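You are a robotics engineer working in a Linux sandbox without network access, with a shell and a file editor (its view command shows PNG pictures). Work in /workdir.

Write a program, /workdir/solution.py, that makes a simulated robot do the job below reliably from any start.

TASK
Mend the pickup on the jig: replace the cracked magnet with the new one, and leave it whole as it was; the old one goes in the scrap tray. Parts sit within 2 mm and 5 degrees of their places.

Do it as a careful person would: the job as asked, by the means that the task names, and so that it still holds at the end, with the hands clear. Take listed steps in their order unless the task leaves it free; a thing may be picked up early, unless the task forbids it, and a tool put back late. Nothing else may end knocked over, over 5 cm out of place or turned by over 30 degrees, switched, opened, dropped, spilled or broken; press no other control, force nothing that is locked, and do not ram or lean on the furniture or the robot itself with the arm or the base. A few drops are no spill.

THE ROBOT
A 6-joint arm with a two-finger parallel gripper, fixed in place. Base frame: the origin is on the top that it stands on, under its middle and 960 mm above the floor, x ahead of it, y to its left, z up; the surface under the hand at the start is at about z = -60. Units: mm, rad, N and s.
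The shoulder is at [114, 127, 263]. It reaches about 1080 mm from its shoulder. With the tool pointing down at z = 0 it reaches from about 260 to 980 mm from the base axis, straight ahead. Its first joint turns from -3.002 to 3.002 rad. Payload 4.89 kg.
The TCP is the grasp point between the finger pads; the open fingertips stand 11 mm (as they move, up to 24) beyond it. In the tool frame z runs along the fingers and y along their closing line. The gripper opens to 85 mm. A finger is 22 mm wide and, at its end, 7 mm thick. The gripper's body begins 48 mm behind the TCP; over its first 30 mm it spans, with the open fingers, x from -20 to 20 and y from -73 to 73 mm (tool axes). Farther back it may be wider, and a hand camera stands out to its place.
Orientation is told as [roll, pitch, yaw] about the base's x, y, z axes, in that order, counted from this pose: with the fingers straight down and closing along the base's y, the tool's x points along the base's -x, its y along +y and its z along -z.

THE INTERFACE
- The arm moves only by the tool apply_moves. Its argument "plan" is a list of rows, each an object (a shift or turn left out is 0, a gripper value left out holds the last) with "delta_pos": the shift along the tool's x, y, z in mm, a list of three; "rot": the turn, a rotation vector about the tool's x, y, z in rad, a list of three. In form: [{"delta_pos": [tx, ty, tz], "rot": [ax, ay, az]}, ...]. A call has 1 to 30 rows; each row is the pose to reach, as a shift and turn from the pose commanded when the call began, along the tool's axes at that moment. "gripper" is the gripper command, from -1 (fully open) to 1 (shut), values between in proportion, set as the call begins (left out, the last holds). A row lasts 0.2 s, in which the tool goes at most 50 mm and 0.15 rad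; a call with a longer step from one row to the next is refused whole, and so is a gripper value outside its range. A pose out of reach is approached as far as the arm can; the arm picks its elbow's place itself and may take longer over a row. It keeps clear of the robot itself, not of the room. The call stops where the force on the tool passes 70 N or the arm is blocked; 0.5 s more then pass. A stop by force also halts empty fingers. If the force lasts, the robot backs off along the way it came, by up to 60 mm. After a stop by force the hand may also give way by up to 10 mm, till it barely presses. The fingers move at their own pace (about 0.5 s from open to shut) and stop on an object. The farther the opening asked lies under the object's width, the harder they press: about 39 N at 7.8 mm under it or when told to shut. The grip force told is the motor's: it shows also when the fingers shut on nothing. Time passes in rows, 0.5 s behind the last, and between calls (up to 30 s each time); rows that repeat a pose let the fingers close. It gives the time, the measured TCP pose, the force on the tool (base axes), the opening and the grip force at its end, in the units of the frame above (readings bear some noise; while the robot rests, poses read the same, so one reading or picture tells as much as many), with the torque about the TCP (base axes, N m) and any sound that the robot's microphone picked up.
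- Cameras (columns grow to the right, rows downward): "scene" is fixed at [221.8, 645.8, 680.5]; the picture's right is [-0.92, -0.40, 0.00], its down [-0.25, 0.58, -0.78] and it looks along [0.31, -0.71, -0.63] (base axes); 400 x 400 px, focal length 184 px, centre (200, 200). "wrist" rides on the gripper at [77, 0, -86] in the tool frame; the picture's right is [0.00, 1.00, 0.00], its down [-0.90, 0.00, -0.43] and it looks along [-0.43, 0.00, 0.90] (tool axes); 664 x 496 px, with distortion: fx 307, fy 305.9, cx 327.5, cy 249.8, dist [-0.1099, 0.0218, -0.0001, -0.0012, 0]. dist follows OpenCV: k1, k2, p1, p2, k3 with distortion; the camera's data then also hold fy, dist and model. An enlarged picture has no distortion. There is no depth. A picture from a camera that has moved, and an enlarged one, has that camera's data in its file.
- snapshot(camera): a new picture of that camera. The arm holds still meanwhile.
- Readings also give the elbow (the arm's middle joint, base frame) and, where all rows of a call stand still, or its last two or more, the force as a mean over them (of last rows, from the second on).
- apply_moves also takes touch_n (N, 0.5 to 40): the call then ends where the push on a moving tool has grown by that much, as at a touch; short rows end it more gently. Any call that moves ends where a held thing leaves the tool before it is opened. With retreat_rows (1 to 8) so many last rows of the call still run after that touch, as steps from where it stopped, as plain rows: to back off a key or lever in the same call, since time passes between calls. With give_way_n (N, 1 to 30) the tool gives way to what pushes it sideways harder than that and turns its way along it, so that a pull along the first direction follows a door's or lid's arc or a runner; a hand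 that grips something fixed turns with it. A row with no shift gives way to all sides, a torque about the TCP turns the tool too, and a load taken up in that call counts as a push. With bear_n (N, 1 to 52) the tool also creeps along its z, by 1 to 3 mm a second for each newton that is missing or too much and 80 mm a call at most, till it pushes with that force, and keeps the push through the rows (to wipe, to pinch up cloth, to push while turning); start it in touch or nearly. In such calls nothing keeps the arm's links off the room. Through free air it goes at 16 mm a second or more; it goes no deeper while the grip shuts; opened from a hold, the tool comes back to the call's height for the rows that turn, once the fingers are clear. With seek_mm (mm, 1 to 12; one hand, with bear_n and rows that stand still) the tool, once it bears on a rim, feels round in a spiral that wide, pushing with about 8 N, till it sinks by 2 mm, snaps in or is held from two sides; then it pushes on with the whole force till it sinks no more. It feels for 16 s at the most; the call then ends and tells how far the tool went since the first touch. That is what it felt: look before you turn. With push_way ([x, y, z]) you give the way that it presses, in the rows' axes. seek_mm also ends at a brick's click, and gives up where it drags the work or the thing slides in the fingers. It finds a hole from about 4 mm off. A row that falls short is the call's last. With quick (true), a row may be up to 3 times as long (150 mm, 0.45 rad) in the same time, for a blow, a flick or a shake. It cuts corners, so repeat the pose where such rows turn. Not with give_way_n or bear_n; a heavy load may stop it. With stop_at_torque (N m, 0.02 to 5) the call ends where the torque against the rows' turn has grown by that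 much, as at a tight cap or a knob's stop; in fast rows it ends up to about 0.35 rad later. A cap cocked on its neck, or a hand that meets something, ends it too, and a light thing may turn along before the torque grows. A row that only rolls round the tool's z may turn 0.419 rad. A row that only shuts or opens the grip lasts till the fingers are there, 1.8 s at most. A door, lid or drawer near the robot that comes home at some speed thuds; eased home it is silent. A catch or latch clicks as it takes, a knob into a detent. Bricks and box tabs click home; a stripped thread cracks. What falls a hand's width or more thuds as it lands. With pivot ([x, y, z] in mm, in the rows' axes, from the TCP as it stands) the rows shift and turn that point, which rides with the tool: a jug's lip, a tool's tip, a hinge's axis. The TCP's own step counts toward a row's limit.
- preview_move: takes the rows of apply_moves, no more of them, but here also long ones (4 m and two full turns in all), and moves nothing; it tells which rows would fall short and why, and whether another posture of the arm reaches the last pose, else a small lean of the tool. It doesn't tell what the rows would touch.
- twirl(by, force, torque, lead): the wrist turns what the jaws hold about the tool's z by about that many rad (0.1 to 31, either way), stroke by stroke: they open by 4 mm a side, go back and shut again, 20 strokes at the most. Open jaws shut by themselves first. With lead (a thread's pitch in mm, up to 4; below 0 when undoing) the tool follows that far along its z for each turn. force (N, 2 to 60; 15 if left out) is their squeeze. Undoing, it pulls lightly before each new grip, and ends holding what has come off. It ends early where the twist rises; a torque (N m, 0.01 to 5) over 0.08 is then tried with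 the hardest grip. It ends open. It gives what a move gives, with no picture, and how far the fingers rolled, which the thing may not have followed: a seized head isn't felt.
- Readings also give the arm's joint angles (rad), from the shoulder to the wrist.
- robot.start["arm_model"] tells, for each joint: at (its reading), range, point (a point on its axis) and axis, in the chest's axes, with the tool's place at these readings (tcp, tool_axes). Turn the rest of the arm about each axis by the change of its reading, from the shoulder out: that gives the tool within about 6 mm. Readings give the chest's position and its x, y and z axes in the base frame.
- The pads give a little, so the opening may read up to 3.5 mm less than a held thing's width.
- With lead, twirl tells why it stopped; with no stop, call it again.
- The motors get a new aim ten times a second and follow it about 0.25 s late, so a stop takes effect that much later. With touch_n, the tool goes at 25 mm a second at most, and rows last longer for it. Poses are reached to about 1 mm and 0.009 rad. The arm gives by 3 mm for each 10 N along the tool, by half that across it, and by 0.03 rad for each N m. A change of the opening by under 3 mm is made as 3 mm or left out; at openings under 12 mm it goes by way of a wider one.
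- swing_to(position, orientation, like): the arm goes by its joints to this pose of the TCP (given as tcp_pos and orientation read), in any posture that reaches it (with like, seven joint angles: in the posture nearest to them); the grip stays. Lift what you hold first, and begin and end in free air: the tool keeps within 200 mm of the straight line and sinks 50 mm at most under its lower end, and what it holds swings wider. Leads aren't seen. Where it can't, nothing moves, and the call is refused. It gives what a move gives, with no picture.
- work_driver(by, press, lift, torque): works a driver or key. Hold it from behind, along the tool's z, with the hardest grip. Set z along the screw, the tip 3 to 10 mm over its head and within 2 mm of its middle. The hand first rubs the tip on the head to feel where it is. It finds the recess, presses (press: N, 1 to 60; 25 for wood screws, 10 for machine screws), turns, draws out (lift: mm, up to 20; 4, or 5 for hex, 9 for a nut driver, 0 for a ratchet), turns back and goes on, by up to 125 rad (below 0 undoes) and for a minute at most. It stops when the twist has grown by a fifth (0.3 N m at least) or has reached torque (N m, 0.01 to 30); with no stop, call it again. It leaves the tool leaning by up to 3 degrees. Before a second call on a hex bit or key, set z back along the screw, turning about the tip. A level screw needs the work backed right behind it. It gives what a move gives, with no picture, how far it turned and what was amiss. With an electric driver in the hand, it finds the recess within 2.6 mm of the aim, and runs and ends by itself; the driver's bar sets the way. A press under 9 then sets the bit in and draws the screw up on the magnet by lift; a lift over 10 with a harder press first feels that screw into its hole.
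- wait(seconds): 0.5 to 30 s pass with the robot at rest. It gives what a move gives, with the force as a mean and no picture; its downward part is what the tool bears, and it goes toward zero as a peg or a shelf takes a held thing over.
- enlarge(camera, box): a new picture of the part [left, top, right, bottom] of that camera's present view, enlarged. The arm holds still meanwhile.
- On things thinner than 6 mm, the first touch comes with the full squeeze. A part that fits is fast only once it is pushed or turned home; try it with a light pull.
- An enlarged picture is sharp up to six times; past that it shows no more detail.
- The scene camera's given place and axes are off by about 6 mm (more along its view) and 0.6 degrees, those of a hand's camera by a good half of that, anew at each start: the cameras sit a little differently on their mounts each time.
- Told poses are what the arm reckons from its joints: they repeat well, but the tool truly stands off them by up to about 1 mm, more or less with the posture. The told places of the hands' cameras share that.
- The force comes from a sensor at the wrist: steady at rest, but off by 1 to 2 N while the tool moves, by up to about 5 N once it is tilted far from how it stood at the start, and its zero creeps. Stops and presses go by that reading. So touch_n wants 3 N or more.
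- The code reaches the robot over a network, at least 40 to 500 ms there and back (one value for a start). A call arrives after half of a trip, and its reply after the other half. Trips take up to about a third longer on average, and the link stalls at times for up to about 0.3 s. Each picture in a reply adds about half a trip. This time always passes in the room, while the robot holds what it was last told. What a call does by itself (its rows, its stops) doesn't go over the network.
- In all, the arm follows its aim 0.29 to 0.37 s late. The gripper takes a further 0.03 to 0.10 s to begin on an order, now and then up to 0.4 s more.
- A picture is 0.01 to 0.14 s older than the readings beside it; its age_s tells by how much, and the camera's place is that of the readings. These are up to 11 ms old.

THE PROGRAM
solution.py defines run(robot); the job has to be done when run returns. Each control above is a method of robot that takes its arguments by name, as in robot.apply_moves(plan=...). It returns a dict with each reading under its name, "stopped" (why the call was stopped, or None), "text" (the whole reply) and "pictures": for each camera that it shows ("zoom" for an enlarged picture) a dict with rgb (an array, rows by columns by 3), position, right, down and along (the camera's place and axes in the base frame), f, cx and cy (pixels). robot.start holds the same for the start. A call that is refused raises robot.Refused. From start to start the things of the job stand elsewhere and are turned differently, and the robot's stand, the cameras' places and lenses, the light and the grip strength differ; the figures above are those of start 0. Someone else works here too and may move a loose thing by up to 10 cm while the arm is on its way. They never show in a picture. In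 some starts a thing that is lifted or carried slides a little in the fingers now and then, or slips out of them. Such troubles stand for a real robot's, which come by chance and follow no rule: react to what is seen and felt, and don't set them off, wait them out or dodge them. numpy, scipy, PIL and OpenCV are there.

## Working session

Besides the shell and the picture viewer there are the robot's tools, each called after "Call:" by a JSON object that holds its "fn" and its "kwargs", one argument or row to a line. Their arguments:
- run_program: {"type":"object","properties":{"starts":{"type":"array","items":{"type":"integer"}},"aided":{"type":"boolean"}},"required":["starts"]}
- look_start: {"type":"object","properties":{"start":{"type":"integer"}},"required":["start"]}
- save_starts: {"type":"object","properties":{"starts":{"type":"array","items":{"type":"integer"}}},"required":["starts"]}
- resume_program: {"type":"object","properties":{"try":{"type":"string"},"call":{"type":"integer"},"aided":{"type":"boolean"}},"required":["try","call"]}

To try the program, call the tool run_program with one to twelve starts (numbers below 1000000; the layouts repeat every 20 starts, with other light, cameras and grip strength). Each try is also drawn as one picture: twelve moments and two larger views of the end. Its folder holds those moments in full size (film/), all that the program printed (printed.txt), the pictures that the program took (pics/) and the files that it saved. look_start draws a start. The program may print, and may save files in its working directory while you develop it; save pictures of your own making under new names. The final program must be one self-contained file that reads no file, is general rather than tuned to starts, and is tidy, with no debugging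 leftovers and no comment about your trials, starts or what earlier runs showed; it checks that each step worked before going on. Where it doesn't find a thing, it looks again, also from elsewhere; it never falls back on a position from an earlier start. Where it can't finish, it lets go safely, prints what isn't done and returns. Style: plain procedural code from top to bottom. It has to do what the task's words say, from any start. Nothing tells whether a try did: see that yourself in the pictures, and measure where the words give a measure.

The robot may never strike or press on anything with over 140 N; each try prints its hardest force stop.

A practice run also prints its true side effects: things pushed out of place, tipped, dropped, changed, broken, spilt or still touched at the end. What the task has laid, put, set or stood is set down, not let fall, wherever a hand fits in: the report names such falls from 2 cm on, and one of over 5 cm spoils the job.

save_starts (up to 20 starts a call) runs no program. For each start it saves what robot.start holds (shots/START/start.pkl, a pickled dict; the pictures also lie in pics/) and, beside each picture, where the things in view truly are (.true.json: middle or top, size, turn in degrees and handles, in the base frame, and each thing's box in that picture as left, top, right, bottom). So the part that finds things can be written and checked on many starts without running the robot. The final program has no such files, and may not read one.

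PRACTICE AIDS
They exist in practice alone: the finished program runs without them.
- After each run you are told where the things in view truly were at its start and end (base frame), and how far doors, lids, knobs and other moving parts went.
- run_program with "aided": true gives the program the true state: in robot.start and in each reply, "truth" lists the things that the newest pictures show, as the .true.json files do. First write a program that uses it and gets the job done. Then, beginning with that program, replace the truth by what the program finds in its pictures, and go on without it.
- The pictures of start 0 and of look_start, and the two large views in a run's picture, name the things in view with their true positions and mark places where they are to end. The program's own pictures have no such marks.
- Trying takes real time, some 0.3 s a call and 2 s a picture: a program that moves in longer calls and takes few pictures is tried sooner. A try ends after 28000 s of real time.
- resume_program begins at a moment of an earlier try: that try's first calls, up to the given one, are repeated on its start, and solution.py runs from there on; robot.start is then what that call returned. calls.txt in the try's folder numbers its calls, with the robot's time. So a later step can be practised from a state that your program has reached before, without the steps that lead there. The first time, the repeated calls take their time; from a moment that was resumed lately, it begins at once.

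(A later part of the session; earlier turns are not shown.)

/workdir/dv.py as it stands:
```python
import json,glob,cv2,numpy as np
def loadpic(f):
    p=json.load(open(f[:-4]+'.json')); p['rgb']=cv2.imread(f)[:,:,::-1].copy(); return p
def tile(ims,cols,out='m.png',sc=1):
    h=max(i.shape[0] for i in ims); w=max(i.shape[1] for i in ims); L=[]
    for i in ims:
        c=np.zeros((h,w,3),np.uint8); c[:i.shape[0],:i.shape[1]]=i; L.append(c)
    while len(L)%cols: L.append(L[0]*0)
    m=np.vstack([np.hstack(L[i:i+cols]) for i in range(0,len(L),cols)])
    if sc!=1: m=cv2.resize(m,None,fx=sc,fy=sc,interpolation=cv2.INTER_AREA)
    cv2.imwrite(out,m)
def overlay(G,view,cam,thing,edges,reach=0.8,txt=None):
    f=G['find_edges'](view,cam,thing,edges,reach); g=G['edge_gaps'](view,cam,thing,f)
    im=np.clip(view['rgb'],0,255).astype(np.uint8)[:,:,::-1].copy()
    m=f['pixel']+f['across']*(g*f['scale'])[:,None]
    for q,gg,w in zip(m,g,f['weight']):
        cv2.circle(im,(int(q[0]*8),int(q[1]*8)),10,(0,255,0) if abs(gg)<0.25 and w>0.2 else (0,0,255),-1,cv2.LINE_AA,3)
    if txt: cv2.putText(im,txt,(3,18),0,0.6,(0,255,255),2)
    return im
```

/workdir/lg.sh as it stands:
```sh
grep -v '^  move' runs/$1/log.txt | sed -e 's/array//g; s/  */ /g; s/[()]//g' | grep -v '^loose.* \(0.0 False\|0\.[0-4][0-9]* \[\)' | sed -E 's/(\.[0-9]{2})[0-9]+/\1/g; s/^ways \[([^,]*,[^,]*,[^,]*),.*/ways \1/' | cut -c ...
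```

Call:
{"fn": "run_program", "kwargs": {
  "starts": [118,104,105,106,107,108,109,110,111,137,138,135]
}}

```text
start 118: the program ran to its end; ended at 771 s after 368 calls; force stops 0; side effects: none; picture: runs/025_start118/film.png
truly, at the start (base frame, mm): new magnet middle [784.0, 188.0, -57.0], turned 141.0 degrees; pickup cover middle [655.0, 210.0, -30.0], turned 180.0 degrees; hum scrap top [518.0, 112.0, -56.0], turned 159.0 degrees
truly, at the end (base frame, mm): pickup cover middle [655.0, 210.0, -30.0], turned -180.0 degrees; cracked magnet middle [518.0, 112.0, -53.0], turned 158.0 degrees; hum scrap top [518.0, 112.0, -56.0], turned 159.0 degrees; pickup chart middle [755.0, 81.0, -32.0], turned 180.0 degrees; magnet rest middle [805.0, 250.0, -53.0], turned 180.0 degrees; scrap tray middle [518.0, 112.0, -46.0], turned 159.0 degrees; sponge middle [640.0, -50.0, -44.0]; rewound cream pickup middle [801.0, -63.0, -51.0], turned 174.0 degrees; maple offcut middle [460.0, -70.0, -50.0], turned 180.0 degrees
truly, parts that move: tone knob turns from 0 (shut) to 280 (open) degrees: 140 at the start, 140 to 140 on the way, 140 at the end; volume knob turns from 0 (shut) to 280 (open) degrees: 140 at the start, 140 to 140 on the way, 140 at the end
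Trying to put the cracked magnet in the scrap tray: the cracked magnet left the fingers.
Trying to put the cream coil back: the cream coil left the fingers.
Done: the new magnet is in the closed pickup and the cracked one is in the scrap tray.

start 104: the program ran to its end; ended at 648 s after 320 calls; force stops 0; side effects: none; picture: runs/025_start104/film.png
truly, at the start (base frame, mm): new magnet middle [811.0, 188.0, -55.0], turned 108.0 degrees; pickup cover middle [655.0, 160.0, -30.0], turned 180.0 degrees; hum scrap top [418.0, 134.0, -56.0], turned 162.0 degrees; sponge middle [640.0, -100.0, -44.0]; maple offcut middle [460.0, -120.0, -50.0], turned 180.0 degrees; open tin of wax middle [580.0, -240.0, -52.0], turned 180.0 degrees; pickup chart middle [755.0, 32.0, -32.0], turned 180.0 degrees; rewound cream pickup middle [801.0, -113.0, -51.0], turned 174.0 degrees; masking tape middle [460.0, -340.0, -47.0], turned 180.0 degrees; scrap tray middle [418.0, 134.0, -46.0], turned 162.0 degrees; solder reel middle [910.0, -190.0, -45.0], turned 180.0 degrees
truly, at the end (base frame, mm): pickup cover middle [655.0, 160.0, -30.0], turned 180.0 degrees; cracked magnet middle [418.0, 134.0, -53.0], turned 162.0 degrees; hum scrap top [418.0, 134.0, -56.0], turned 162.0 degrees; pickup chart middle [755.0, 32.0, -32.0], turned 180.0 degrees; magnet rest middle [830.0, 153.0, -53.0], turned -150.0 degrees; scrap tray middle [418.0, 134.0, -46.0], turned 162.0 degrees; sponge middle [640.0, -100.0, -44.0]; rewound cream pickup middle [801.0, -113.0, -51.0], turned 174.0 degrees; maple offcut middle [460.0, -120.0, -50.0], turned 180.0 degrees
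truly, parts that move: tone knob turns from 0 (shut) to 280 (open) degrees: 140 at the start, 140 to 140 on the way, 140 at the end; volume knob turns from 0 (shut) to 280 (open) degrees: 140 at the start, 140 to 140 on the way, 140 at the end
Done: the new magnet is in the closed pickup and the cracked one is in the scrap tray.

start 105: the program ran to its end; ended at 636 s after 304 calls; force stops 0; side effects: none; picture: runs/025_start105/film.png
truly, at the start (base frame, mm): new magnet middle [568.0, 248.0, -57.0], turned -121.0 degrees; pickup cover middle [655.0, 160.0, -30.0], turned 180.0 degrees; hum scrap top [486.0, 135.0, -56.0], turned 159.0 degrees; scrap tray middle [486.0, 135.0, -46.0], turned 159.0 degrees; maple offcut middle [460.0, -120.0, -50.0], turned 180.0 degrees; sponge middle [640.0, -100.0, -44.0]
truly, at the end (base frame, mm): pickup cover middle [655.0, 160.0, -30.0], turned 180.0 degrees; cracked magnet middle [486.0, 133.0, -53.0], turned 158.0 degrees; hum scrap top [486.0, 135.0, -56.0], turned 159.0 degrees; pickup chart middle [755.0, 32.0, -32.0], turned 180.0 degrees; magnet rest middle [805.0, 200.0, -53.0], turned 180.0 degrees; scrap tray middle [486.0, 135.0, -46.0], turned 159.0 degrees; sponge middle [640.0, -100.0, -44.0]; rewound cream pickup middle [801.0, -113.0, -51.0], turned 174.0 degrees; maple offcut middle [460.0, -120.0, -50.0], turned 180.0 degrees
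truly, parts that move: tone knob turns from 0 (shut) to 280 (open) degrees: 140 at the start, 140 to 140 on the way, 140 at the end; volume knob turns from 0 (shut) to 280 (open) degrees: 140 at the start, 140 to 140 on the way, 140 at the end
Done: the new magnet is in the closed pickup and the cracked one is in the scrap tray.

start 106: the program ran to its end; ended at 635 s after 303 calls; force stops 0; side effects: none; picture: runs/025_start106/film.png
truly, at the start (base frame, mm): new magnet middle [638.0, 297.0, -57.0], turned -150.0 degrees; pickup cover middle [605.0, 210.0, -30.0], turned 180.0 degrees; hum scrap top [445.0, 173.0, -56.0], turned -154.0 degrees; sponge middle [590.0, -50.0, -44.0]; pickup chart middle [705.0, 82.0, -32.0], turned 180.0 degrees; maple offcut middle [410.0, -70.0, -50.0], turned 180.0 degrees; open tin of wax middle [530.0, -190.0, -52.0], turned 180.0 degrees; scrap tray middle [445.0, 173.0, -46.0], turned -154.0 degrees; rewound cream pickup middle [751.0, -63.0, -51.0], turned 174.0 degrees; magnet rest middle [755.0, 250.0, -53.0], turned 180.0 degrees; masking tape middle [410.0, -290.0, -47.0], turned 180.0 degrees
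truly, at the end (base frame, mm): pickup cover middle [605.0, 210.0, -30.0], turned -180.0 degrees; cracked magnet middle [446.0, 172.0, -53.0], turned -154.0 degrees; hum scrap top [445.0, 173.0, -56.0], turned -154.0 degrees; pickup chart middle [705.0, 82.0, -32.0], turned 180.0 degrees; magnet rest middle [755.0, 250.0, -53.0], turned 180.0 degrees; scrap tray middle [445.0, 173.0, -46.0], turned -154.0 degrees; sponge middle [590.0, -50.0, -44.0]; rewound cream pickup middle [751.0, -63.0, -51.0], turned 174.0 degrees; maple offcut middle [410.0, -70.0, -50.0], turned 180.0 degrees
truly, parts that move: tone knob turns from 0 (shut) to 280 (open) degrees: 140 at the start, 140 to 140 on the way, 140 at the end; volume knob turns from 0 (shut) to 280 (open) degrees: 140 at the start, 140 to 140 on the way, 140 at the end
Done: the new magnet is in the closed pickup and the cracked one is in the scrap tray.

start 107: the program ran to its end; ended at 614 s after 326 calls; force stops 0; side effects: none; picture: runs/025_start107/film.png
truly, at the start (base frame, mm): new magnet middle [664.0, 297.0, -53.0], turned 142.0 degrees; pickup cover middle [555.0, 260.0, -30.0], turned 180.0 degrees; hum scrap top [387.0, 178.0, -56.0], turned 176.0 degrees; scrap tray middle [387.0, 178.0, -46.0], turned 176.0 degrees
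truly, at the end (base frame, mm): pickup cover middle [555.0, 260.0, -30.0], turned 180.0 degrees; cracked magnet middle [387.0, 178.0, -53.0], turned 178.0 degrees; hum scrap top [387.0, 178.0, -56.0], turned 176.0 degrees; pickup chart middle [655.0, 132.0, -32.0], turned 180.0 degrees; magnet rest middle [694.0, 318.0, -53.0], turned -164.0 degrees; scrap tray middle [387.0, 178.0, -46.0], turned 176.0 degrees; sponge middle [540.0, 0.0, -44.0]; rewound cream pickup middle [701.0, -13.0, -51.0], turned 174.0 degrees; maple offcut middle [360.0, -20.0, -50.0], turned 180.0 degrees
truly, parts that move: tone knob turns from 0 (shut) to 280 (open) degrees: 140 at the start, 140 to 140 on the way, 140 at the end; volume knob turns from 0 (shut) to 280 (open) degrees: 140 at the start, 140 to 140 on the way, 140 at the end
Done: the new magnet is in the closed pickup and the cracked one is in the scrap tray.

start 108: the program ran to its end; ended at 570 s after 294 calls; force stops 0; side effects: none; picture: runs/025_start108/film.png
truly, at the start (base frame, mm): new magnet middle [813.0, 276.0, -57.0], turned -88.0 degrees; pickup cover middle [755.0, 210.0, -30.0], turned 180.0 degrees; hum scrap top [523.0, 132.0, -56.0], turned -160.0 degrees; scrap tray middle [523.0, 132.0, -46.0], turned -160.0 degrees; maple offcut middle [560.0, -70.0, -50.0], turned 180.0 degrees
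truly, at the end (base frame, mm): pickup cover middle [755.0, 210.0, -30.0], turned 180.0 degrees; cracked magnet middle [523.0, 131.0, -53.0], turned -162.0 degrees; hum scrap top [523.0, 132.0, -56.0], turned -160.0 degrees; pickup chart middle [855.0, 81.0, -32.0], turned 180.0 degrees; magnet rest middle [905.0, 250.0, -53.0], turned 180.0 degrees; scrap tray middle [523.0, 132.0, -46.0], turned -160.0 degrees; sponge middle [740.0, -50.0, -44.0]; rewound cream pickup middle [901.0, -63.0, -51.0], turned 174.0 degrees; maple offcut middle [560.0, -70.0, -50.0], turned 180.0 degrees
truly, parts that move: tone knob turns from 0 (shut) to 280 (open) degrees: 140 at the start, 140 to 140 on the way, 140 at the end; volume knob turns from 0 (shut) to 280 (open) degrees: 140 at the start, 140 to 140 on the way, 140 at the end
Done: the new magnet is in the closed pickup and the cracked one is in the scrap tray.

start 109: the program ran to its end; ended at 676 s after 297 calls; force stops 0; side effects: none; picture: runs/025_start109/film.png
truly, at the start (base frame, mm): new magnet middle [603.0, 254.0, -57.0], turned -40.0 degrees; pickup cover middle [655.0, 160.0, -30.0], turned 180.0 degrees; hum scrap top [415.0, 44.0, -56.0], turned 165.0 degrees; scrap tray middle [415.0, 44.0, -46.0], turned 165.0 degrees; pickup chart middle [755.0, 32.0, -32.0], turned 180.0 degrees; maple offcut middle [460.0, -120.0, -50.0], turned 180.0 degrees; sponge middle [640.0, -100.0, -44.0]; magnet rest middle [805.0, 200.0, -53.0], turned 180.0 degrees
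truly, at the end (base frame, mm): pickup cover middle [655.0, 160.0, -30.0], turned 180.0 degrees; cracked magnet middle [416.0, 44.0, -53.0], turned 166.0 degrees; hum scrap top [415.0, 44.0, -56.0], turned 165.0 degrees; pickup chart middle [755.0, 32.0, -32.0], turned 180.0 degrees; magnet rest middle [805.0, 200.0, -53.0], turned 180.0 degrees; sponge middle [640.0, -100.0, -44.0]; scrap tray middle [415.0, 44.0, -46.0], turned 165.0 degrees; rewound cream pickup middle [801.0, -113.0, -51.0], turned 174.0 degrees; maple offcut middle [460.0, -120.0, -50.0], turned 180.0 degrees
truly, parts that move: tone knob turns from 0 (shut) to 280 (open) degrees: 140 at the start, 140 to 140 on the way, 140 at the end; volume knob turns from 0 (shut) to 280 (open) degrees: 140 at the start, 140 to 140 on the way, 140 at the end
Done: the new magnet is in the closed pickup and the cracked one is in the scrap tray.

start 110: the program ran to its end; ended at 529 s after 296 calls; force stops 0; side effects: none; picture: runs/025_start110/film.png
truly, at the start (base frame, mm): new magnet middle [570.0, 297.0, -57.0], turned 45.0 degrees; pickup cover middle [605.0, 210.0, -30.0], turned 180.0 degrees; hum scrap top [434.0, 226.0, -56.0], turned 152.0 degrees; scrap tray middle [434.0, 226.0, -46.0], turned 152.0 degrees; pickup chart middle [705.0, 82.0, -32.0], turned 180.0 degrees; sponge middle [590.0, -50.0, -44.0]; maple offcut middle [410.0, -70.0, -50.0], turned 180.0 degrees; magnet rest middle [755.0, 250.0, -53.0], turned 180.0 degrees; rewound cream pickup middle [751.0, -63.0, -51.0], turned 174.0 degrees; open tin of wax middle [530.0, -190.0, -52.0], turned 180.0 degrees
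truly, at the end (base frame, mm): pickup cover middle [605.0, 210.0, -30.0], turned -180.0 degrees; cracked magnet middle [434.0, 225.0, -53.0], turned 154.0 degrees; hum scrap top [434.0, 226.0, -56.0], turned 152.0 degrees; pickup chart middle [705.0, 82.0, -32.0], turned 180.0 degrees; magnet rest middle [755.0, 250.0, -53.0], turned 180.0 degrees; scrap tray middle [434.0, 226.0, -46.0], turned 152.0 degrees; sponge middle [590.0, -50.0, -44.0]; rewound cream pickup middle [751.0, -63.0, -51.0], turned 174.0 degrees; maple offcut middle [410.0, -70.0, -50.0], turned 180.0 degrees
truly, parts that move: tone knob turns from 0 (shut) to 280 (open) degrees: 140 at the start, 140 to 140 on the way, 140 at the end; volume knob turns from 0 (shut) to 280 (open) degrees: 140 at the start, 140 to 140 on the way, 140 at the end
Done: the new magnet is in the closed pickup and the cracked one is in the scrap tray.

start 111: the program ran to its end; ended at 604 s after 297 calls; force stops 0; side effects: none; picture: runs/025_start111/film.png
truly, at the start (base frame, mm): new magnet middle [757.0, 314.0, -57.0], turned 52.0 degrees; pickup cover middle [755.0, 210.0, -30.0], turned 180.0 degrees; hum scrap top [531.0, 166.0, -56.0], turned -148.0 degrees; scrap tray middle [531.0, 166.0, -46.0], turned -148.0 degrees
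truly, at the end (base frame, mm): pickup cover middle [755.0, 210.0, -30.0], turned 180.0 degrees; cracked magnet middle [533.0, 166.0, -53.0], turned -146.0 degrees; hum scrap top [531.0, 166.0, -56.0], turned -148.0 degrees; pickup chart middle [855.0, 81.0, -32.0], turned 180.0 degrees; magnet rest middle [905.0, 250.0, -53.0], turned 180.0 degrees; scrap tray middle [531.0, 166.0, -46.0], turned -148.0 degrees; sponge middle [740.0, -50.0, -44.0]; rewound cream pickup middle [901.0, -63.0, -51.0], turned 174.0 degrees; maple offcut middle [560.0, -70.0, -50.0], turned 180.0 degrees
truly, parts that move: tone knob turns from 0 (shut) to 280 (open) degrees: 140 at the start, 140 to 140 on the way, 140 at the end; volume knob turns from 0 (shut) to 280 (open) degrees: 140 at the start, 140 to 140 on the way, 140 at the end
Done: the new magnet is in the closed pickup and the cracked one is in the scrap tray.

start 137: the program ran to its end; ended at 656 s after 327 calls; force stops 0; side effects: none; picture: runs/025_start137/film.png
truly, at the start (base frame, mm): new magnet middle [685.0, 125.0, -54.0], turned -116.0 degrees; pickup cover middle [755.0, 110.0, -30.0], turned 180.0 degrees; hum scrap top [497.0, 141.0, -56.0], turned -178.0 degrees; masking tape middle [560.0, -390.0, -47.0], turned 180.0 degrees; maple offcut middle [560.0, -170.0, -50.0], turned 180.0 degrees; open tin of wax middle [680.0, -290.0, -52.0], turned 180.0 degrees
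truly, at the end (base frame, mm): pickup cover middle [755.0, 110.0, -30.0], turned -180.0 degrees; cracked magnet middle [497.0, 140.0, -53.0], turned -178.0 degrees; hum scrap top [497.0, 141.0, -56.0], turned -178.0 degrees; pickup chart middle [855.0, -18.0, -32.0], turned 180.0 degrees; magnet rest middle [905.0, 150.0, -53.0], turned 180.0 degrees; sponge middle [740.0, -150.0, -44.0]; scrap tray middle [497.0, 141.0, -46.0], turned -178.0 degrees; rewound cream pickup middle [901.0, -163.0, -51.0], turned 174.0 degrees; maple offcut middle [560.0, -170.0, -50.0], turned 180.0 degrees
truly, parts that move: tone knob turns from 0 (shut) to 280 (open) degrees: 140 at the start, 140 to 140 on the way, 140 at the end; volume knob turns from 0 (shut) to 280 (open) degrees: 140 at the start, 140 to 140 on the way, 140 at the end
Done: the new magnet is in the closed pickup and the cracked one is in the scrap tray.

start 138: the program ran to its end; ended at 540 s after 296 calls; force stops 0; side effects: none; picture: runs/025_start138/film.png
truly, at the start (base frame, mm): new magnet middle [784.0, 189.0, -57.0], turned 141.0 degrees; pickup cover middle [655.0, 210.0, -30.0], turned 180.0 degrees; hum scrap top [518.0, 112.0, -56.0], turned 159.0 degrees; masking tape middle [460.0, -290.0, -47.0], turned 180.0 degrees; open tin of wax middle [580.0, -190.0, -52.0], turned 180.0 degrees; maple offcut middle [460.0, -70.0, -50.0], turned 180.0 degrees; sponge middle [640.0, -50.0, -44.0]
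truly, at the end (base frame, mm): pickup cover middle [655.0, 210.0, -30.0], turned 180.0 degrees; cracked magnet middle [517.0, 113.0, -53.0], turned 158.0 degrees; hum scrap top [518.0, 112.0, -56.0], turned 159.0 degrees; pickup chart middle [755.0, 82.0, -32.0], turned 180.0 degrees; magnet rest middle [805.0, 250.0, -53.0], turned 180.0 degrees; scrap tray middle [518.0, 112.0, -46.0], turned 159.0 degrees; sponge middle [640.0, -50.0, -44.0]; rewound cream pickup middle [801.0, -63.0, -51.0], turned 174.0 degrees; maple offcut middle [460.0, -70.0, -50.0], turned 180.0 degrees
truly, parts that move: tone knob turns from 0 (shut) to 280 (open) degrees: 140 at the start, 140 to 140 on the way, 140 at the end; volume knob turns from 0 (shut) to 280 (open) degrees: 140 at the start, 140 to 140 on the way, 140 at the end
Done: the new magnet is in the closed pickup and the cracked one is in the scrap tray.

start 135: the program ran to its end; ended at 635 s after 297 calls; force stops 0; side effects: none; picture: runs/025_start135/film.png
truly, at the start (base frame, mm): new magnet middle [613.0, 194.0, -57.0], turned -70.0 degrees; pickup cover middle [555.0, 110.0, -30.0], turned 180.0 degrees; hum scrap top [372.0, 66.0, -56.0], turned 173.0 degrees; maple offcut middle [360.0, -170.0, -50.0], turned 180.0 degrees; sponge middle [540.0, -150.0, -44.0]; scrap tray middle [372.0, 66.0, -46.0], turned 173.0 degrees; open tin of wax middle [480.0, -290.0, -52.0], turned 180.0 degrees; pickup chart middle [655.0, -18.0, -32.0], turned 180.0 degrees; rewound cream pickup middle [701.0, -163.0, -51.0], turned 174.0 degrees; masking tape middle [360.0, -390.0, -47.0], turned 180.0 degrees
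truly, at the end (base frame, mm): pickup cover middle [555.0, 110.0, -30.0], turned -180.0 degrees; cracked magnet middle [374.0, 66.0, -53.0], turned 174.0 degrees; hum scrap top [372.0, 66.0, -56.0], turned 173.0 degrees; pickup chart middle [655.0, -18.0, -32.0], turned 180.0 degrees; magnet rest middle [705.0, 150.0, -53.0], turned 180.0 degrees; scrap tray middle [372.0, 66.0, -46.0], turned 173.0 degrees; sponge middle [540.0, -150.0, -44.0]; rewound cream pickup middle [701.0, -163.0, -51.0], turned 174.0 degrees; maple offcut middle [360.0, -170.0, -50.0], turned 180.0 degrees
truly, parts that move: tone knob turns from 0 (shut) to 280 (open) degrees: 140 at the start, 140 to 140 on the way, 140 at the end; volume knob turns from 0 (shut) to 280 (open) degrees: 140 at the start, 140 to 140 on the way, 140 at the end
Done: the new magnet is in the closed pickup and the cracked one is in the scrap tray.
```

```bash
cd /workdir && python3 - <<'P'
import dv,cv2,glob,os
ims=[]
for d in ('025_start104','025_start107','024_start102'):
    fs=sorted(glob.glob(f'runs/{d}/pics/*_wrist.png'),key=lambda f:int(os.path.basename(f).split('_')[0]))
    ims+=[cv2.imread(fs[i])[:330] for i in (2,-3)]
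dv.tile(ims,2,sc=1)
P
```

```text
(no output)
```

View /workdir/m.png

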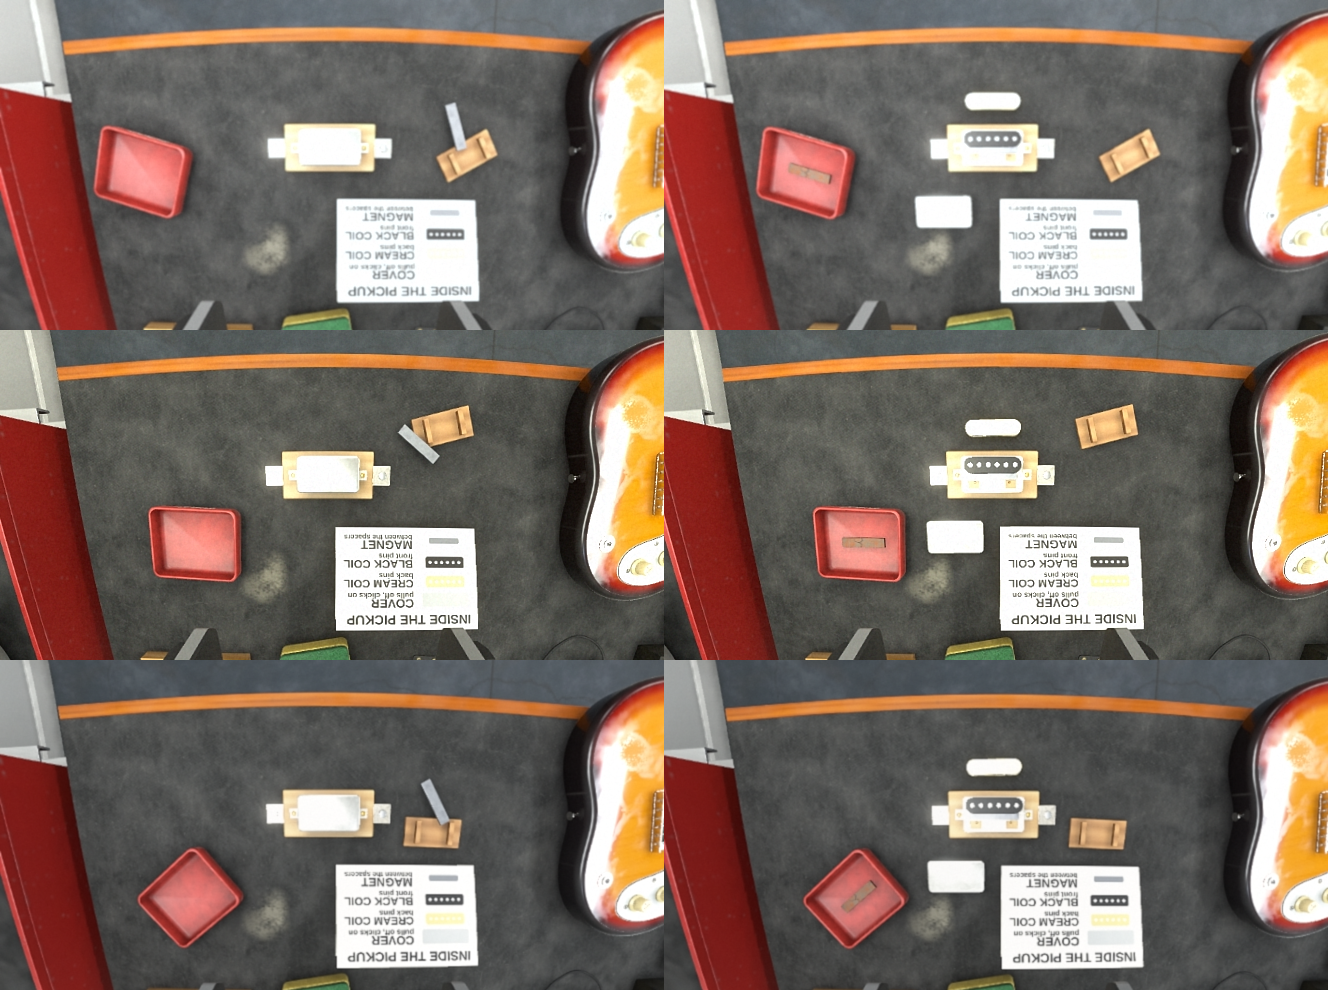

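Call:
{"fn": "run_program", "kwargs": {
  "starts": [1,4,5,7,9,10,12,14,18,16],
  "aided": true
}}

```text
start 1: the program ran to its end; ended at 1463 s after 663 calls; force stops 0; side effects: none; picture: runs/026_start1/film.png
truly, at the start (base frame, mm): new magnet middle [698.0, 256.0, -57.0], turned 139.0 degrees; pickup cover middle [605.0, 160.0, -30.0], turned 180.0 degrees; hum scrap top [371.0, 97.0, -56.0], turned 174.0 degrees
truly, at the end (base frame, mm): pickup cover middle [605.0, 160.0, -30.0], turned 180.0 degrees; cracked magnet middle [370.0, 98.0, -53.0], turned 174.0 degrees; hum scrap top [371.0, 97.0, -56.0], turned 174.0 degrees; pickup chart middle [705.0, 31.0, -32.0], turned 180.0 degrees; magnet rest middle [755.0, 200.0, -53.0], turned 180.0 degrees; scrap tray middle [371.0, 97.0, -46.0], turned 174.0 degrees; sponge middle [590.0, -100.0, -44.0]; rewound cream pickup middle [751.0, -113.0, -51.0], turned 174.0 degrees; maple offcut middle [410.0, -120.0, -50.0], turned 180.0 degrees
truly, parts that move: tone knob turns from 0 (shut) to 280 (open) degrees: 140 at the start, 140 to 140 on the way, 140 at the end; volume knob turns from 0 (shut) to 280 (open) degrees: 140 at the start, 140 to 140 on the way, 140 at the end
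Trying to take the cover off: the cover was let fall for the test.
Trying to take the cream coil off: the cream coil was let fall for the test.
Trying to take the black coil off: the black coil was let fall for the test.
Trying to put the new magnet in: the new magnet was let fall for the test.
Trying to put the black coil back: the black coil was let fall for the test.
Trying to put the cream coil back: the cream coil was let fall for the test.
Trying to click the cover on: the cover was let fall for the test.
Done: the new magnet is in the closed pickup and the cracked one is in the scrap tray.

start 4: the program ran to its end; ended at 1617 s after 734 calls; force stops 0; side effects: none; picture: runs/026_start4/film.png
truly, at the start (base frame, mm): new magnet middle [811.0, 187.0, -55.0], turned 108.0 degrees; pickup cover middle [655.0, 160.0, -30.0], turned 180.0 degrees; hum scrap top [418.0, 134.0, -56.0], turned 162.0 degrees; scrap tray middle [418.0, 134.0, -46.0], turned 162.0 degrees
truly, at the end (base frame, mm): pickup cover middle [655.0, 160.0, -30.0], turned -180.0 degrees; cracked magnet middle [416.0, 135.0, -53.0], turned 162.0 degrees; hum scrap top [418.0, 134.0, -56.0], turned 162.0 degrees; pickup chart middle [755.0, 31.0, -32.0], turned 180.0 degrees; magnet rest middle [830.0, 153.0, -53.0], turned -150.0 degrees; scrap tray middle [418.0, 134.0, -46.0], turned 162.0 degrees; sponge middle [640.0, -100.0, -44.0]; rewound cream pickup middle [801.0, -113.0, -51.0], turned 174.0 degrees; maple offcut middle [460.0, -120.0, -50.0], turned 180.0 degrees
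truly, parts that move: tone knob turns from 0 (shut) to 280 (open) degrees: 140 at the start, 140 to 140 on the way, 140 at the end; volume knob turns from 0 (shut) to 280 (open) degrees: 140 at the start, 140 to 140 on the way, 140 at the end
Trying to take the cream coil off: the cream coil was let fall for the test.
Trying to take the black coil off: the black coil was let fall for the test.
Trying to put the cracked magnet in the scrap tray: the cracked magnet was let fall for the test.
Trying to put the new magnet in: the new magnet was let fall for the test.
Trying to put the black coil back: the black coil was let fall for the test.
Trying to click the cover on: the cover was let fall for the test.
Done: the new magnet is in the closed pickup and the cracked one is in the scrap tray.

start 5: the program ran to its end; ended at 1075 s after 517 calls; force stops 0; side effects: none; picture: runs/026_start5/film.png
truly, at the start (base frame, mm): new magnet middle [568.0, 247.0, -57.0], turned -121.0 degrees; pickup cover middle [655.0, 160.0, -30.0], turned 180.0 degrees; hum scrap top [486.0, 134.0, -56.0], turned 159.0 degrees; scrap tray middle [486.0, 134.0, -46.0], turned 159.0 degrees
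truly, at the end (base frame, mm): pickup cover middle [655.0, 160.0, -30.0], turned 180.0 degrees; cracked magnet middle [485.0, 134.0, -53.0], turned 158.0 degrees; hum scrap top [486.0, 134.0, -56.0], turned 159.0 degrees; pickup chart middle [755.0, 31.0, -32.0], turned -180.0 degrees; magnet rest middle [805.0, 200.0, -53.0], turned 180.0 degrees; scrap tray middle [486.0, 134.0, -46.0], turned 159.0 degrees; sponge middle [640.0, -100.0, -44.0]; rewound cream pickup middle [801.0, -113.0, -51.0], turned 174.0 degrees; maple offcut middle [460.0, -120.0, -50.0], turned 180.0 degrees
truly, parts that move: tone knob turns from 0 (shut) to 280 (open) degrees: 140 at the start, 140 to 140 on the way, 140 at the end; volume knob turns from 0 (shut) to 280 (open) degrees: 140 at the start, 140 to 140 on the way, 140 at the end
Trying to take the cover off: the cover was let fall for the test.
Trying to take the cream coil off: the cream coil was let fall for the test.
Trying to put the cracked magnet in the scrap tray: the cracked magnet was let fall for the test.
Trying to click the cover on: the cover was let fall for the test.
Done: the new magnet is in the closed pickup and the cracked one is in the scrap tray.

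start 7: the program ran to its end; ended at 1962 s after 828 calls; force stops 0; side effects: none; picture: runs/026_start7/film.png
truly, at the start (base frame, mm): new magnet middle [664.0, 297.0, -53.0], turned 142.0 degrees; pickup cover middle [555.0, 260.0, -30.0], turned 180.0 degrees; hum scrap top [387.0, 178.0, -56.0], turned 176.0 degrees; scrap tray middle [387.0, 178.0, -46.0], turned 176.0 degrees; magnet rest middle [694.0, 318.0, -53.0], turned -164.0 degrees; pickup chart middle [655.0, 132.0, -32.0], turned 180.0 degrees; sponge middle [540.0, 0.0, -44.0]
truly, at the end (base frame, mm): pickup cover middle [555.0, 260.0, -30.0], turned 180.0 degrees; cracked magnet middle [388.0, 177.0, -53.0], turned 178.0 degrees; hum scrap top [387.0, 178.0, -56.0], turned 176.0 degrees; pickup chart middle [655.0, 132.0, -32.0], turned 180.0 degrees; magnet rest middle [694.0, 318.0, -53.0], turned -164.0 degrees; scrap tray middle [387.0, 178.0, -46.0], turned 176.0 degrees; sponge middle [540.0, 0.0, -44.0]; rewound cream pickup middle [701.0, -13.0, -51.0], turned 174.0 degrees; maple offcut middle [360.0, -20.0, -50.0], turned 180.0 degrees
truly, parts that move: tone knob turns from 0 (shut) to 280 (open) degrees: 140 at the start, 140 to 140 on the way, 140 at the end; volume knob turns from 0 (shut) to 280 (open) degrees: 140 at the start, 140 to 140 on the way, 140 at the end
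Trying to take the cream coil off: the cream coil was let fall for the test.
Trying to take the black coil off: the black coil was let fall for the test.
Trying to put the cracked magnet in the scrap tray: the cracked magnet was let fall for the test.
Trying to put the cracked magnet in the scrap tray: the fingers find no room beside the cracked magnet.
Trying to put the new magnet in: the new magnet was let fall for the test.
Trying to put the black coil back: the black coil was let fall for the test.
Trying to put the cream coil back: the cream coil was let fall for the test.
Trying to click the cover on: the cover was let fall for the test.
Done: the new magnet is in the closed pickup and the cracked one is in the scrap tray.

start 9: the program ran to its end; ended at 1088 s after 547 calls; force stops 0; side effects: none; picture: runs/026_start9/film.png
truly, at the start (base frame, mm): new magnet middle [603.0, 254.0, -57.0], turned -40.0 degrees; pickup cover middle [655.0, 160.0, -30.0], turned 180.0 degrees; hum scrap top [415.0, 44.0, -56.0], turned 165.0 degrees; open tin of wax middle [580.0, -240.0, -52.0], turned 180.0 degrees; masking tape middle [460.0, -340.0, -47.0], turned 180.0 degrees; sponge middle [640.0, -100.0, -44.0]; maple offcut middle [460.0, -120.0, -50.0], turned 180.0 degrees; rewound cream pickup middle [801.0, -113.0, -51.0], turned 174.0 degrees; scrap tray middle [415.0, 44.0, -46.0], turned 165.0 degrees; pickup chart middle [755.0, 32.0, -32.0], turned 180.0 degrees
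truly, at the end (base frame, mm): pickup cover middle [655.0, 160.0, -30.0], turned 180.0 degrees; cracked magnet middle [413.0, 44.0, -53.0], turned 166.0 degrees; hum scrap top [415.0, 44.0, -56.0], turned 165.0 degrees; pickup chart middle [755.0, 32.0, -32.0], turned 180.0 degrees; magnet rest middle [805.0, 200.0, -53.0], turned 180.0 degrees; sponge middle [640.0, -100.0, -44.0]; scrap tray middle [415.0, 44.0, -46.0], turned 165.0 degrees; rewound cream pickup middle [801.0, -113.0, -51.0], turned 174.0 degrees; maple offcut middle [460.0, -120.0, -50.0], turned 180.0 degrees
truly, parts that move: tone knob turns from 0 (shut) to 280 (open) degrees: 140 at the start, 140 to 140 on the way, 140 at the end; volume knob turns from 0 (shut) to 280 (open) degrees: 140 at the start, 140 to 140 on the way, 140 at the end
Trying to take the cover off: the cover was let fall for the test.
Trying to take the black coil off: the black coil left the fingers.
Trying to take the black coil off: the black coil was let fall for the test.
Trying to put the cracked magnet in the scrap tray: the cracked magnet left the fingers.
Trying to put the cracked magnet in the scrap tray: the cracked magnet was let fall for the test.
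Trying to put the new magnet in: the new magnet was let fall for the test.
Trying to put the new magnet in: the new magnet left the fingers.
Trying to put the cream coil back: the cream coil was let fall for the test.
Done: the new magnet is in the closed pickup and the cracked one is in the scrap tray.

start 10: the program ran to its end; ended at 1128 s after 542 calls; force stops 0; side effects: none; picture: runs/026_start10/film.png
truly, at the start (base frame, mm): new magnet middle [570.0, 298.0, -57.0], turned 45.0 degrees; pickup cover middle [605.0, 210.0, -30.0], turned 180.0 degrees; hum scrap top [434.0, 227.0, -56.0], turned 152.0 degrees; pickup chart middle [705.0, 82.0, -32.0], turned 180.0 degrees; sponge middle [590.0, -50.0, -44.0]; rewound cream pickup middle [751.0, -63.0, -51.0], turned 174.0 degrees; magnet rest middle [755.0, 250.0, -53.0], turned 180.0 degrees; scrap tray middle [434.0, 227.0, -46.0], turned 152.0 degrees; maple offcut middle [410.0, -70.0, -50.0], turned 180.0 degrees; open tin of wax middle [530.0, -190.0, -52.0], turned 180.0 degrees; solder reel middle [860.0, -140.0, -45.0], turned 180.0 degrees
truly, at the end (base frame, mm): pickup cover middle [605.0, 210.0, -30.0], turned -180.0 degrees; cracked magnet middle [435.0, 227.0, -53.0], turned 150.0 degrees; hum scrap top [434.0, 227.0, -56.0], turned 152.0 degrees; pickup chart middle [705.0, 82.0, -32.0], turned 180.0 degrees; magnet rest middle [755.0, 250.0, -53.0], turned 180.0 degrees; scrap tray middle [434.0, 227.0, -46.0], turned 152.0 degrees; sponge middle [590.0, -50.0, -44.0]; rewound cream pickup middle [751.0, -63.0, -51.0], turned 174.0 degrees; maple offcut middle [410.0, -70.0, -50.0], turned 180.0 degrees
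truly, parts that move: tone knob turns from 0 (shut) to 280 (open) degrees: 140 at the start, 140 to 140 on the way, 140 at the end; volume knob turns from 0 (shut) to 280 (open) degrees: 140 at the start, 140 to 140 on the way, 140 at the end
Trying to put the cracked magnet in the scrap tray: the cracked magnet was let fall for the test.
Trying to put the black coil back: the black coil was let fall for the test.
Trying to put the cream coil back: the cream coil was let fall for the test.
Trying to click the cover on: the black coil was not seen in its seat.
Trying to click the cover on: the black coil was not seen in its seat.
Trying to click the cover on: the black coil was not seen in its seat.
Trying to click the cover on: the black coil was not seen in its seat.
Done: the new magnet is in the closed pickup and the cracked one is in the scrap tray.

start 12: the program ran to its end; ended at 936 s after 456 calls; force stops 0; side effects: none; picture: runs/026_start12/film.png
truly, at the start (base frame, mm): new magnet middle [555.0, -19.0, -57.0], turned 97.0 degrees; pickup cover middle [705.0, 60.0, -30.0], turned 180.0 degrees; hum scrap top [455.0, 94.0, -56.0], turned -167.0 degrees; scrap tray middle [455.0, 94.0, -46.0], turned -167.0 degrees
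truly, at the end (base frame, mm): pickup cover middle [705.0, 60.0, -30.0], turned 180.0 degrees; cracked magnet middle [456.0, 95.0, -53.0], turned -166.0 degrees; hum scrap top [455.0, 94.0, -56.0], turned -167.0 degrees; pickup chart middle [805.0, -69.0, -32.0], turned 180.0 degrees; magnet rest middle [855.0, 100.0, -53.0], turned 180.0 degrees; scrap tray middle [455.0, 94.0, -46.0], turned -167.0 degrees; sponge middle [690.0, -200.0, -44.0]; rewound cream pickup middle [851.0, -213.0, -51.0], turned 174.0 degrees; maple offcut middle [510.0, -220.0, -50.0], turned 180.0 degrees
truly, parts that move: tone knob turns from 0 (shut) to 280 (open) degrees: 140 at the start, 140 to 140 on the way, 140 at the end; volume knob turns from 0 (shut) to 280 (open) degrees: 140 at the start, 140 to 140 on the way, 140 at the end
Trying to take the cream coil off: the cream coil was let fall for the test.
Trying to take the black coil off: the black coil was let fall for the test.
Done: the new magnet is in the closed pickup and the cracked one is in the scrap tray.

start 14: the program ran to its end; ended at 1713 s after 750 calls; force stops 0; side effects: none; picture: runs/026_start14/film.png
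truly, at the start (base frame, mm): new magnet middle [869.0, 153.0, -57.0], turned 101.0 degrees; pickup cover middle [655.0, 60.0, -30.0], turned 180.0 degrees; hum scrap top [492.0, 53.0, -56.0], turned 178.0 degrees; scrap tray middle [492.0, 53.0, -46.0], turned 178.0 degrees; magnet rest middle [805.0, 100.0, -53.0], turned 180.0 degrees; pickup chart middle [755.0, -69.0, -32.0], turned 180.0 degrees; sponge middle [640.0, -200.0, -44.0]
truly, at the end (base frame, mm): pickup cover middle [655.0, 60.0, -30.0], turned -180.0 degrees; cracked magnet middle [494.0, 54.0, -53.0], turned 178.0 degrees; hum scrap top [492.0, 53.0, -56.0], turned 178.0 degrees; pickup chart middle [755.0, -69.0, -32.0], turned -180.0 degrees; magnet rest middle [805.0, 100.0, -53.0], turned 180.0 degrees; scrap tray middle [492.0, 53.0, -46.0], turned 178.0 degrees; sponge middle [640.0, -200.0, -44.0]; rewound cream pickup middle [801.0, -213.0, -51.0], turned 174.0 degrees; maple offcut middle [460.0, -220.0, -50.0], turned 180.0 degrees
truly, parts that move: tone knob turns from 0 (shut) to 280 (open) degrees: 140 at the start, 140 to 140 on the way, 140 at the end; volume knob turns from 0 (shut) to 280 (open) degrees: 140 at the start, 140 to 140 on the way, 140 at the end
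Trying to take the cover off: the cover was let fall for the test.
Trying to take the cream coil off: the cream coil was let fall for the test.
Trying to take the black coil off: the black coil was let fall for the test.
Trying to put the cracked magnet in the scrap tray: the cracked magnet was let fall for the test.
Trying to put the new magnet in: the new magnet was let fall for the test.
Trying to put the black coil back: the black coil was let fall for the test.
Trying to click the cover on: the cover was let fall for the test.
Done: the new magnet is in the closed pickup and the cracked one is in the scrap tray.

start 18: the program ran to its end; ended at 1353 s after 671 calls; force stops 0; side effects: none; picture: runs/026_start18/film.png
truly, at the start (base frame, mm): new magnet middle [784.0, 188.0, -57.0], turned 141.0 degrees; pickup cover middle [655.0, 210.0, -30.0], turned 180.0 degrees; hum scrap top [518.0, 112.0, -56.0], turned 159.0 degrees; scrap tray middle [518.0, 112.0, -46.0], turned 159.0 degrees
truly, at the end (base frame, mm): pickup cover middle [655.0, 210.0, -30.0], turned -180.0 degrees; cracked magnet middle [517.0, 111.0, -53.0], turned 158.0 degrees; hum scrap top [518.0, 112.0, -56.0], turned 159.0 degrees; pickup chart middle [755.0, 81.0, -32.0], turned -180.0 degrees; magnet rest middle [805.0, 250.0, -53.0], turned 180.0 degrees; scrap tray middle [518.0, 112.0, -46.0], turned 159.0 degrees; sponge middle [640.0, -50.0, -44.0]; rewound cream pickup middle [801.0, -63.0, -51.0], turned 174.0 degrees; maple offcut middle [460.0, -70.0, -50.0], turned 180.0 degrees
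truly, parts that move: tone knob turns from 0 (shut) to 280 (open) degrees: 140 at the start, 140 to 140 on the way, 140 at the end; volume knob turns from 0 (shut) to 280 (open) degrees: 140 at the start, 140 to 140 on the way, 140 at the end
Trying to take the cover off: the cover was let fall for the test.
Trying to take the cream coil off: the cream coil was let fall for the test.
Trying to put the cracked magnet in the scrap tray: the cracked magnet was let fall for the test.
Trying to put the cracked magnet in the scrap tray: the cracked magnet does not come to rest where it should.
Trying to put the new magnet in: the new magnet was let fall for the test.
Trying to put the cream coil back: the cream coil was let fall for the test.
Done: the new magnet is in the closed pickup and the cracked one is in the scrap tray.

start 16: the program ran to its end; ended at 1451 s after 726 calls; force stops 0; side effects: none; picture: runs/026_start16/film.png
truly, at the start (base frame, mm): new magnet middle [627.0, 207.0, -57.0], turned 167.0 degrees; pickup cover middle [705.0, 110.0, -30.0], turned 180.0 degrees; hum scrap top [487.0, -4.0, -56.0], turned -145.0 degrees; scrap tray middle [487.0, -4.0, -46.0], turned -145.0 degrees; maple offcut middle [510.0, -170.0, -50.0], turned 180.0 degrees; sponge middle [690.0, -150.0, -44.0]; open tin of wax middle [630.0, -290.0, -52.0], turned 180.0 degrees; pickup chart middle [805.0, -18.0, -32.0], turned 180.0 degrees; masking tape middle [510.0, -390.0, -47.0], turned 180.0 degrees
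truly, at the end (base frame, mm): pickup cover middle [705.0, 110.0, -30.0], turned 180.0 degrees; cracked magnet middle [488.0, -5.0, -53.0], turned -146.0 degrees; hum scrap top [487.0, -4.0, -56.0], turned -145.0 degrees; pickup chart middle [805.0, -18.0, -32.0], turned 180.0 degrees; magnet rest middle [855.0, 150.0, -53.0], turned 180.0 degrees; scrap tray middle [487.0, -4.0, -46.0], turned -145.0 degrees; sponge middle [690.0, -150.0, -44.0]; rewound cream pickup middle [851.0, -163.0, -51.0], turned 174.0 degrees; maple offcut middle [510.0, -170.0, -50.0], turned 180.0 degrees
truly, parts that move: tone knob turns from 0 (shut) to 280 (open) degrees: 140 at the start, 140 to 140 on the way, 140 at the end; volume knob turns from 0 (shut) to 280 (open) degrees: 140 at the start, 140 to 140 on the way, 140 at the end
Trying to take the cover off: the cover was let fall for the test.
Trying to take the cream coil off: the cream coil was let fall for the test.
Trying to put the cracked magnet in the scrap tray: the cracked magnet was let fall for the test.
Trying to put the black coil back: the black coil was let fall for the test.
Trying to click the cover on: the cover was let fall for the test.
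Done: the new magnet is in the closed pickup and the cracked one is in the scrap tray.
```

```bash
cd /workdir && bash lg.sh 026_start10 | sed -n '/put the black coil back/,$p' | grep -v '^loose\|^ True\|^ False\|^ways\|^seek' | head -120; grep -c BUMP runs/02[456]_*/log.txt | grep -v ':0'
```

```text
===== put the black coil back
held black coil [-0.70 0.55 -0. -0. 0. -0.00] 1.0
DROP black coil [135.37 -5.13 36.2 -0. 0. -0.01]
!!!!! the black coil was let fall for the test
===== put the black coil back
seated black coil [ 0.03 1.61 -0. -0. -0. -0.00] 0.31
seated new magnet [ 0.53 0.07 -0. 0. 0. 0.00] 0.94
top new magnet [-0.3 -0.2]
held black coil [-0.26 0.56 -0. -0. 0. -0.00] 0.98
over seat [ 0.00 -0.00 -0.22 0. 0. 0. ] 0.99 [ 0.11 0.35 17.17 0. -0.00 -0.00]
lower 0.17 [-0.04 0.14 0.16 0. -0.00 -0.00]
pushed 0.07
seated black coil [ 0.41 0.02 -0. -0. -0. 0. ] 1.0
top black coil [0.1]
===== put the cream coil back
held cream coil [-0.02 0.25 -0. 0. -0. -0.00] 0.99
DROP cream coil [33.52 38.18 43.2 0. -0. -0. ]
!!!!! the cream coil was let fall for the test
===== put the cream coil back
seated cream coil [ 0.37 0.14 -0. 0. -0. 0.00] 0.21
awkward True -7.0 9.75
set down cream coil [605.78 282.76 -60. 0. 0. -0. ] 0.20
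seated black coil [ 0.31 0.24 -0. -0. -0. -0. ] 1.0
top black coil [-0.1]
held cream coil [-0.60 0.25 -0. -0. -0. -0.00] 0.99
over seat [ 0. -0.00 -0.02 0. 0. 0. ] 0.87 [ 0.23 0.53 17.17 0. 0. 0.00]
lower 0.28 [0.13 0.13 0.27 0. 0. 0.00]
pushed 0.28
seated cream coil [ 0.33 0.05 -0. 0. -0. -0. ] 0.97
top cream coil [0.2]
===== click the cover on
gathered 36.0 [0.6 0.9 1. ]
coil [ 0.95 8.91 4.8 -0. -0. -0. ] 1.0
seated black coil [ 0.28 -0.95 -0. -0. -0. -0.00] 1.0
top black coil [0.1]
!!!!! the black coil was not seen in its seat
===== click the cover on
gathered 36.4 [0.8 0.6 1.5]
coil [ 0.70 8.91 4.8 -0. -0. 0.00] 1.0
seated black coil [ 0.43 -0.72 -0. -0. -0. 0. ] 1.0
top black coil [-0.3]
!!!!! the black coil was not seen in its seat
===== click the cover on
gathered 36.4 [0.8 1. 1.2]
coil [ 0.88 8.82 4.8 -0. -0. -0. ] 1.0
seated black coil [ 0.24 -0.96 -0. -0. -0. -0.00] 1.0
top black coil [0.1]
!!!!! the black coil was not seen in its seat
===== click the cover on
gathered 36.4 [1.2 1.8 0.7]
coil [ 0.86 8.94 4.8 -0. -0. -0.00] 1.0
seated black coil [ 0.57 -0.74 -0. -0. -0. -0.00] 1.0
top black coil [0.1]
!!!!! the black coil was not seen in its seat
===== click the cover on
gathered 36.8 [1.7 0.8 0.8]
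coil [ 0.63 9.17 4.8 -0. -0. -0. ] 1.0
coil [ 0.43 -9.42 4.8 0. -0. 0.00] 1.0
held cover [-0.79 -0.73 0. 0. 0. -0.01 ] 0.82
over seat [-0.00 0.00 -0.00 0. 0. 0. ] 0.82 [-0.57 -0.38 21.86 -0. 0.00 -0.00]
lower 1.36 [-0.17 0.31 1.36 -0. 0.00 -0.00]
pushed 1.36
seated cover [0.43 0.09 0. 0. 0. 0.00] 0.77
top cover [1.2]
press True [0.4 1.2 2.4]
top cover [0.]
===== see that the cracked magnet is still in the tray
tray 0.99 [435.43 226.26 -33. 0. 0. -0.52]
```

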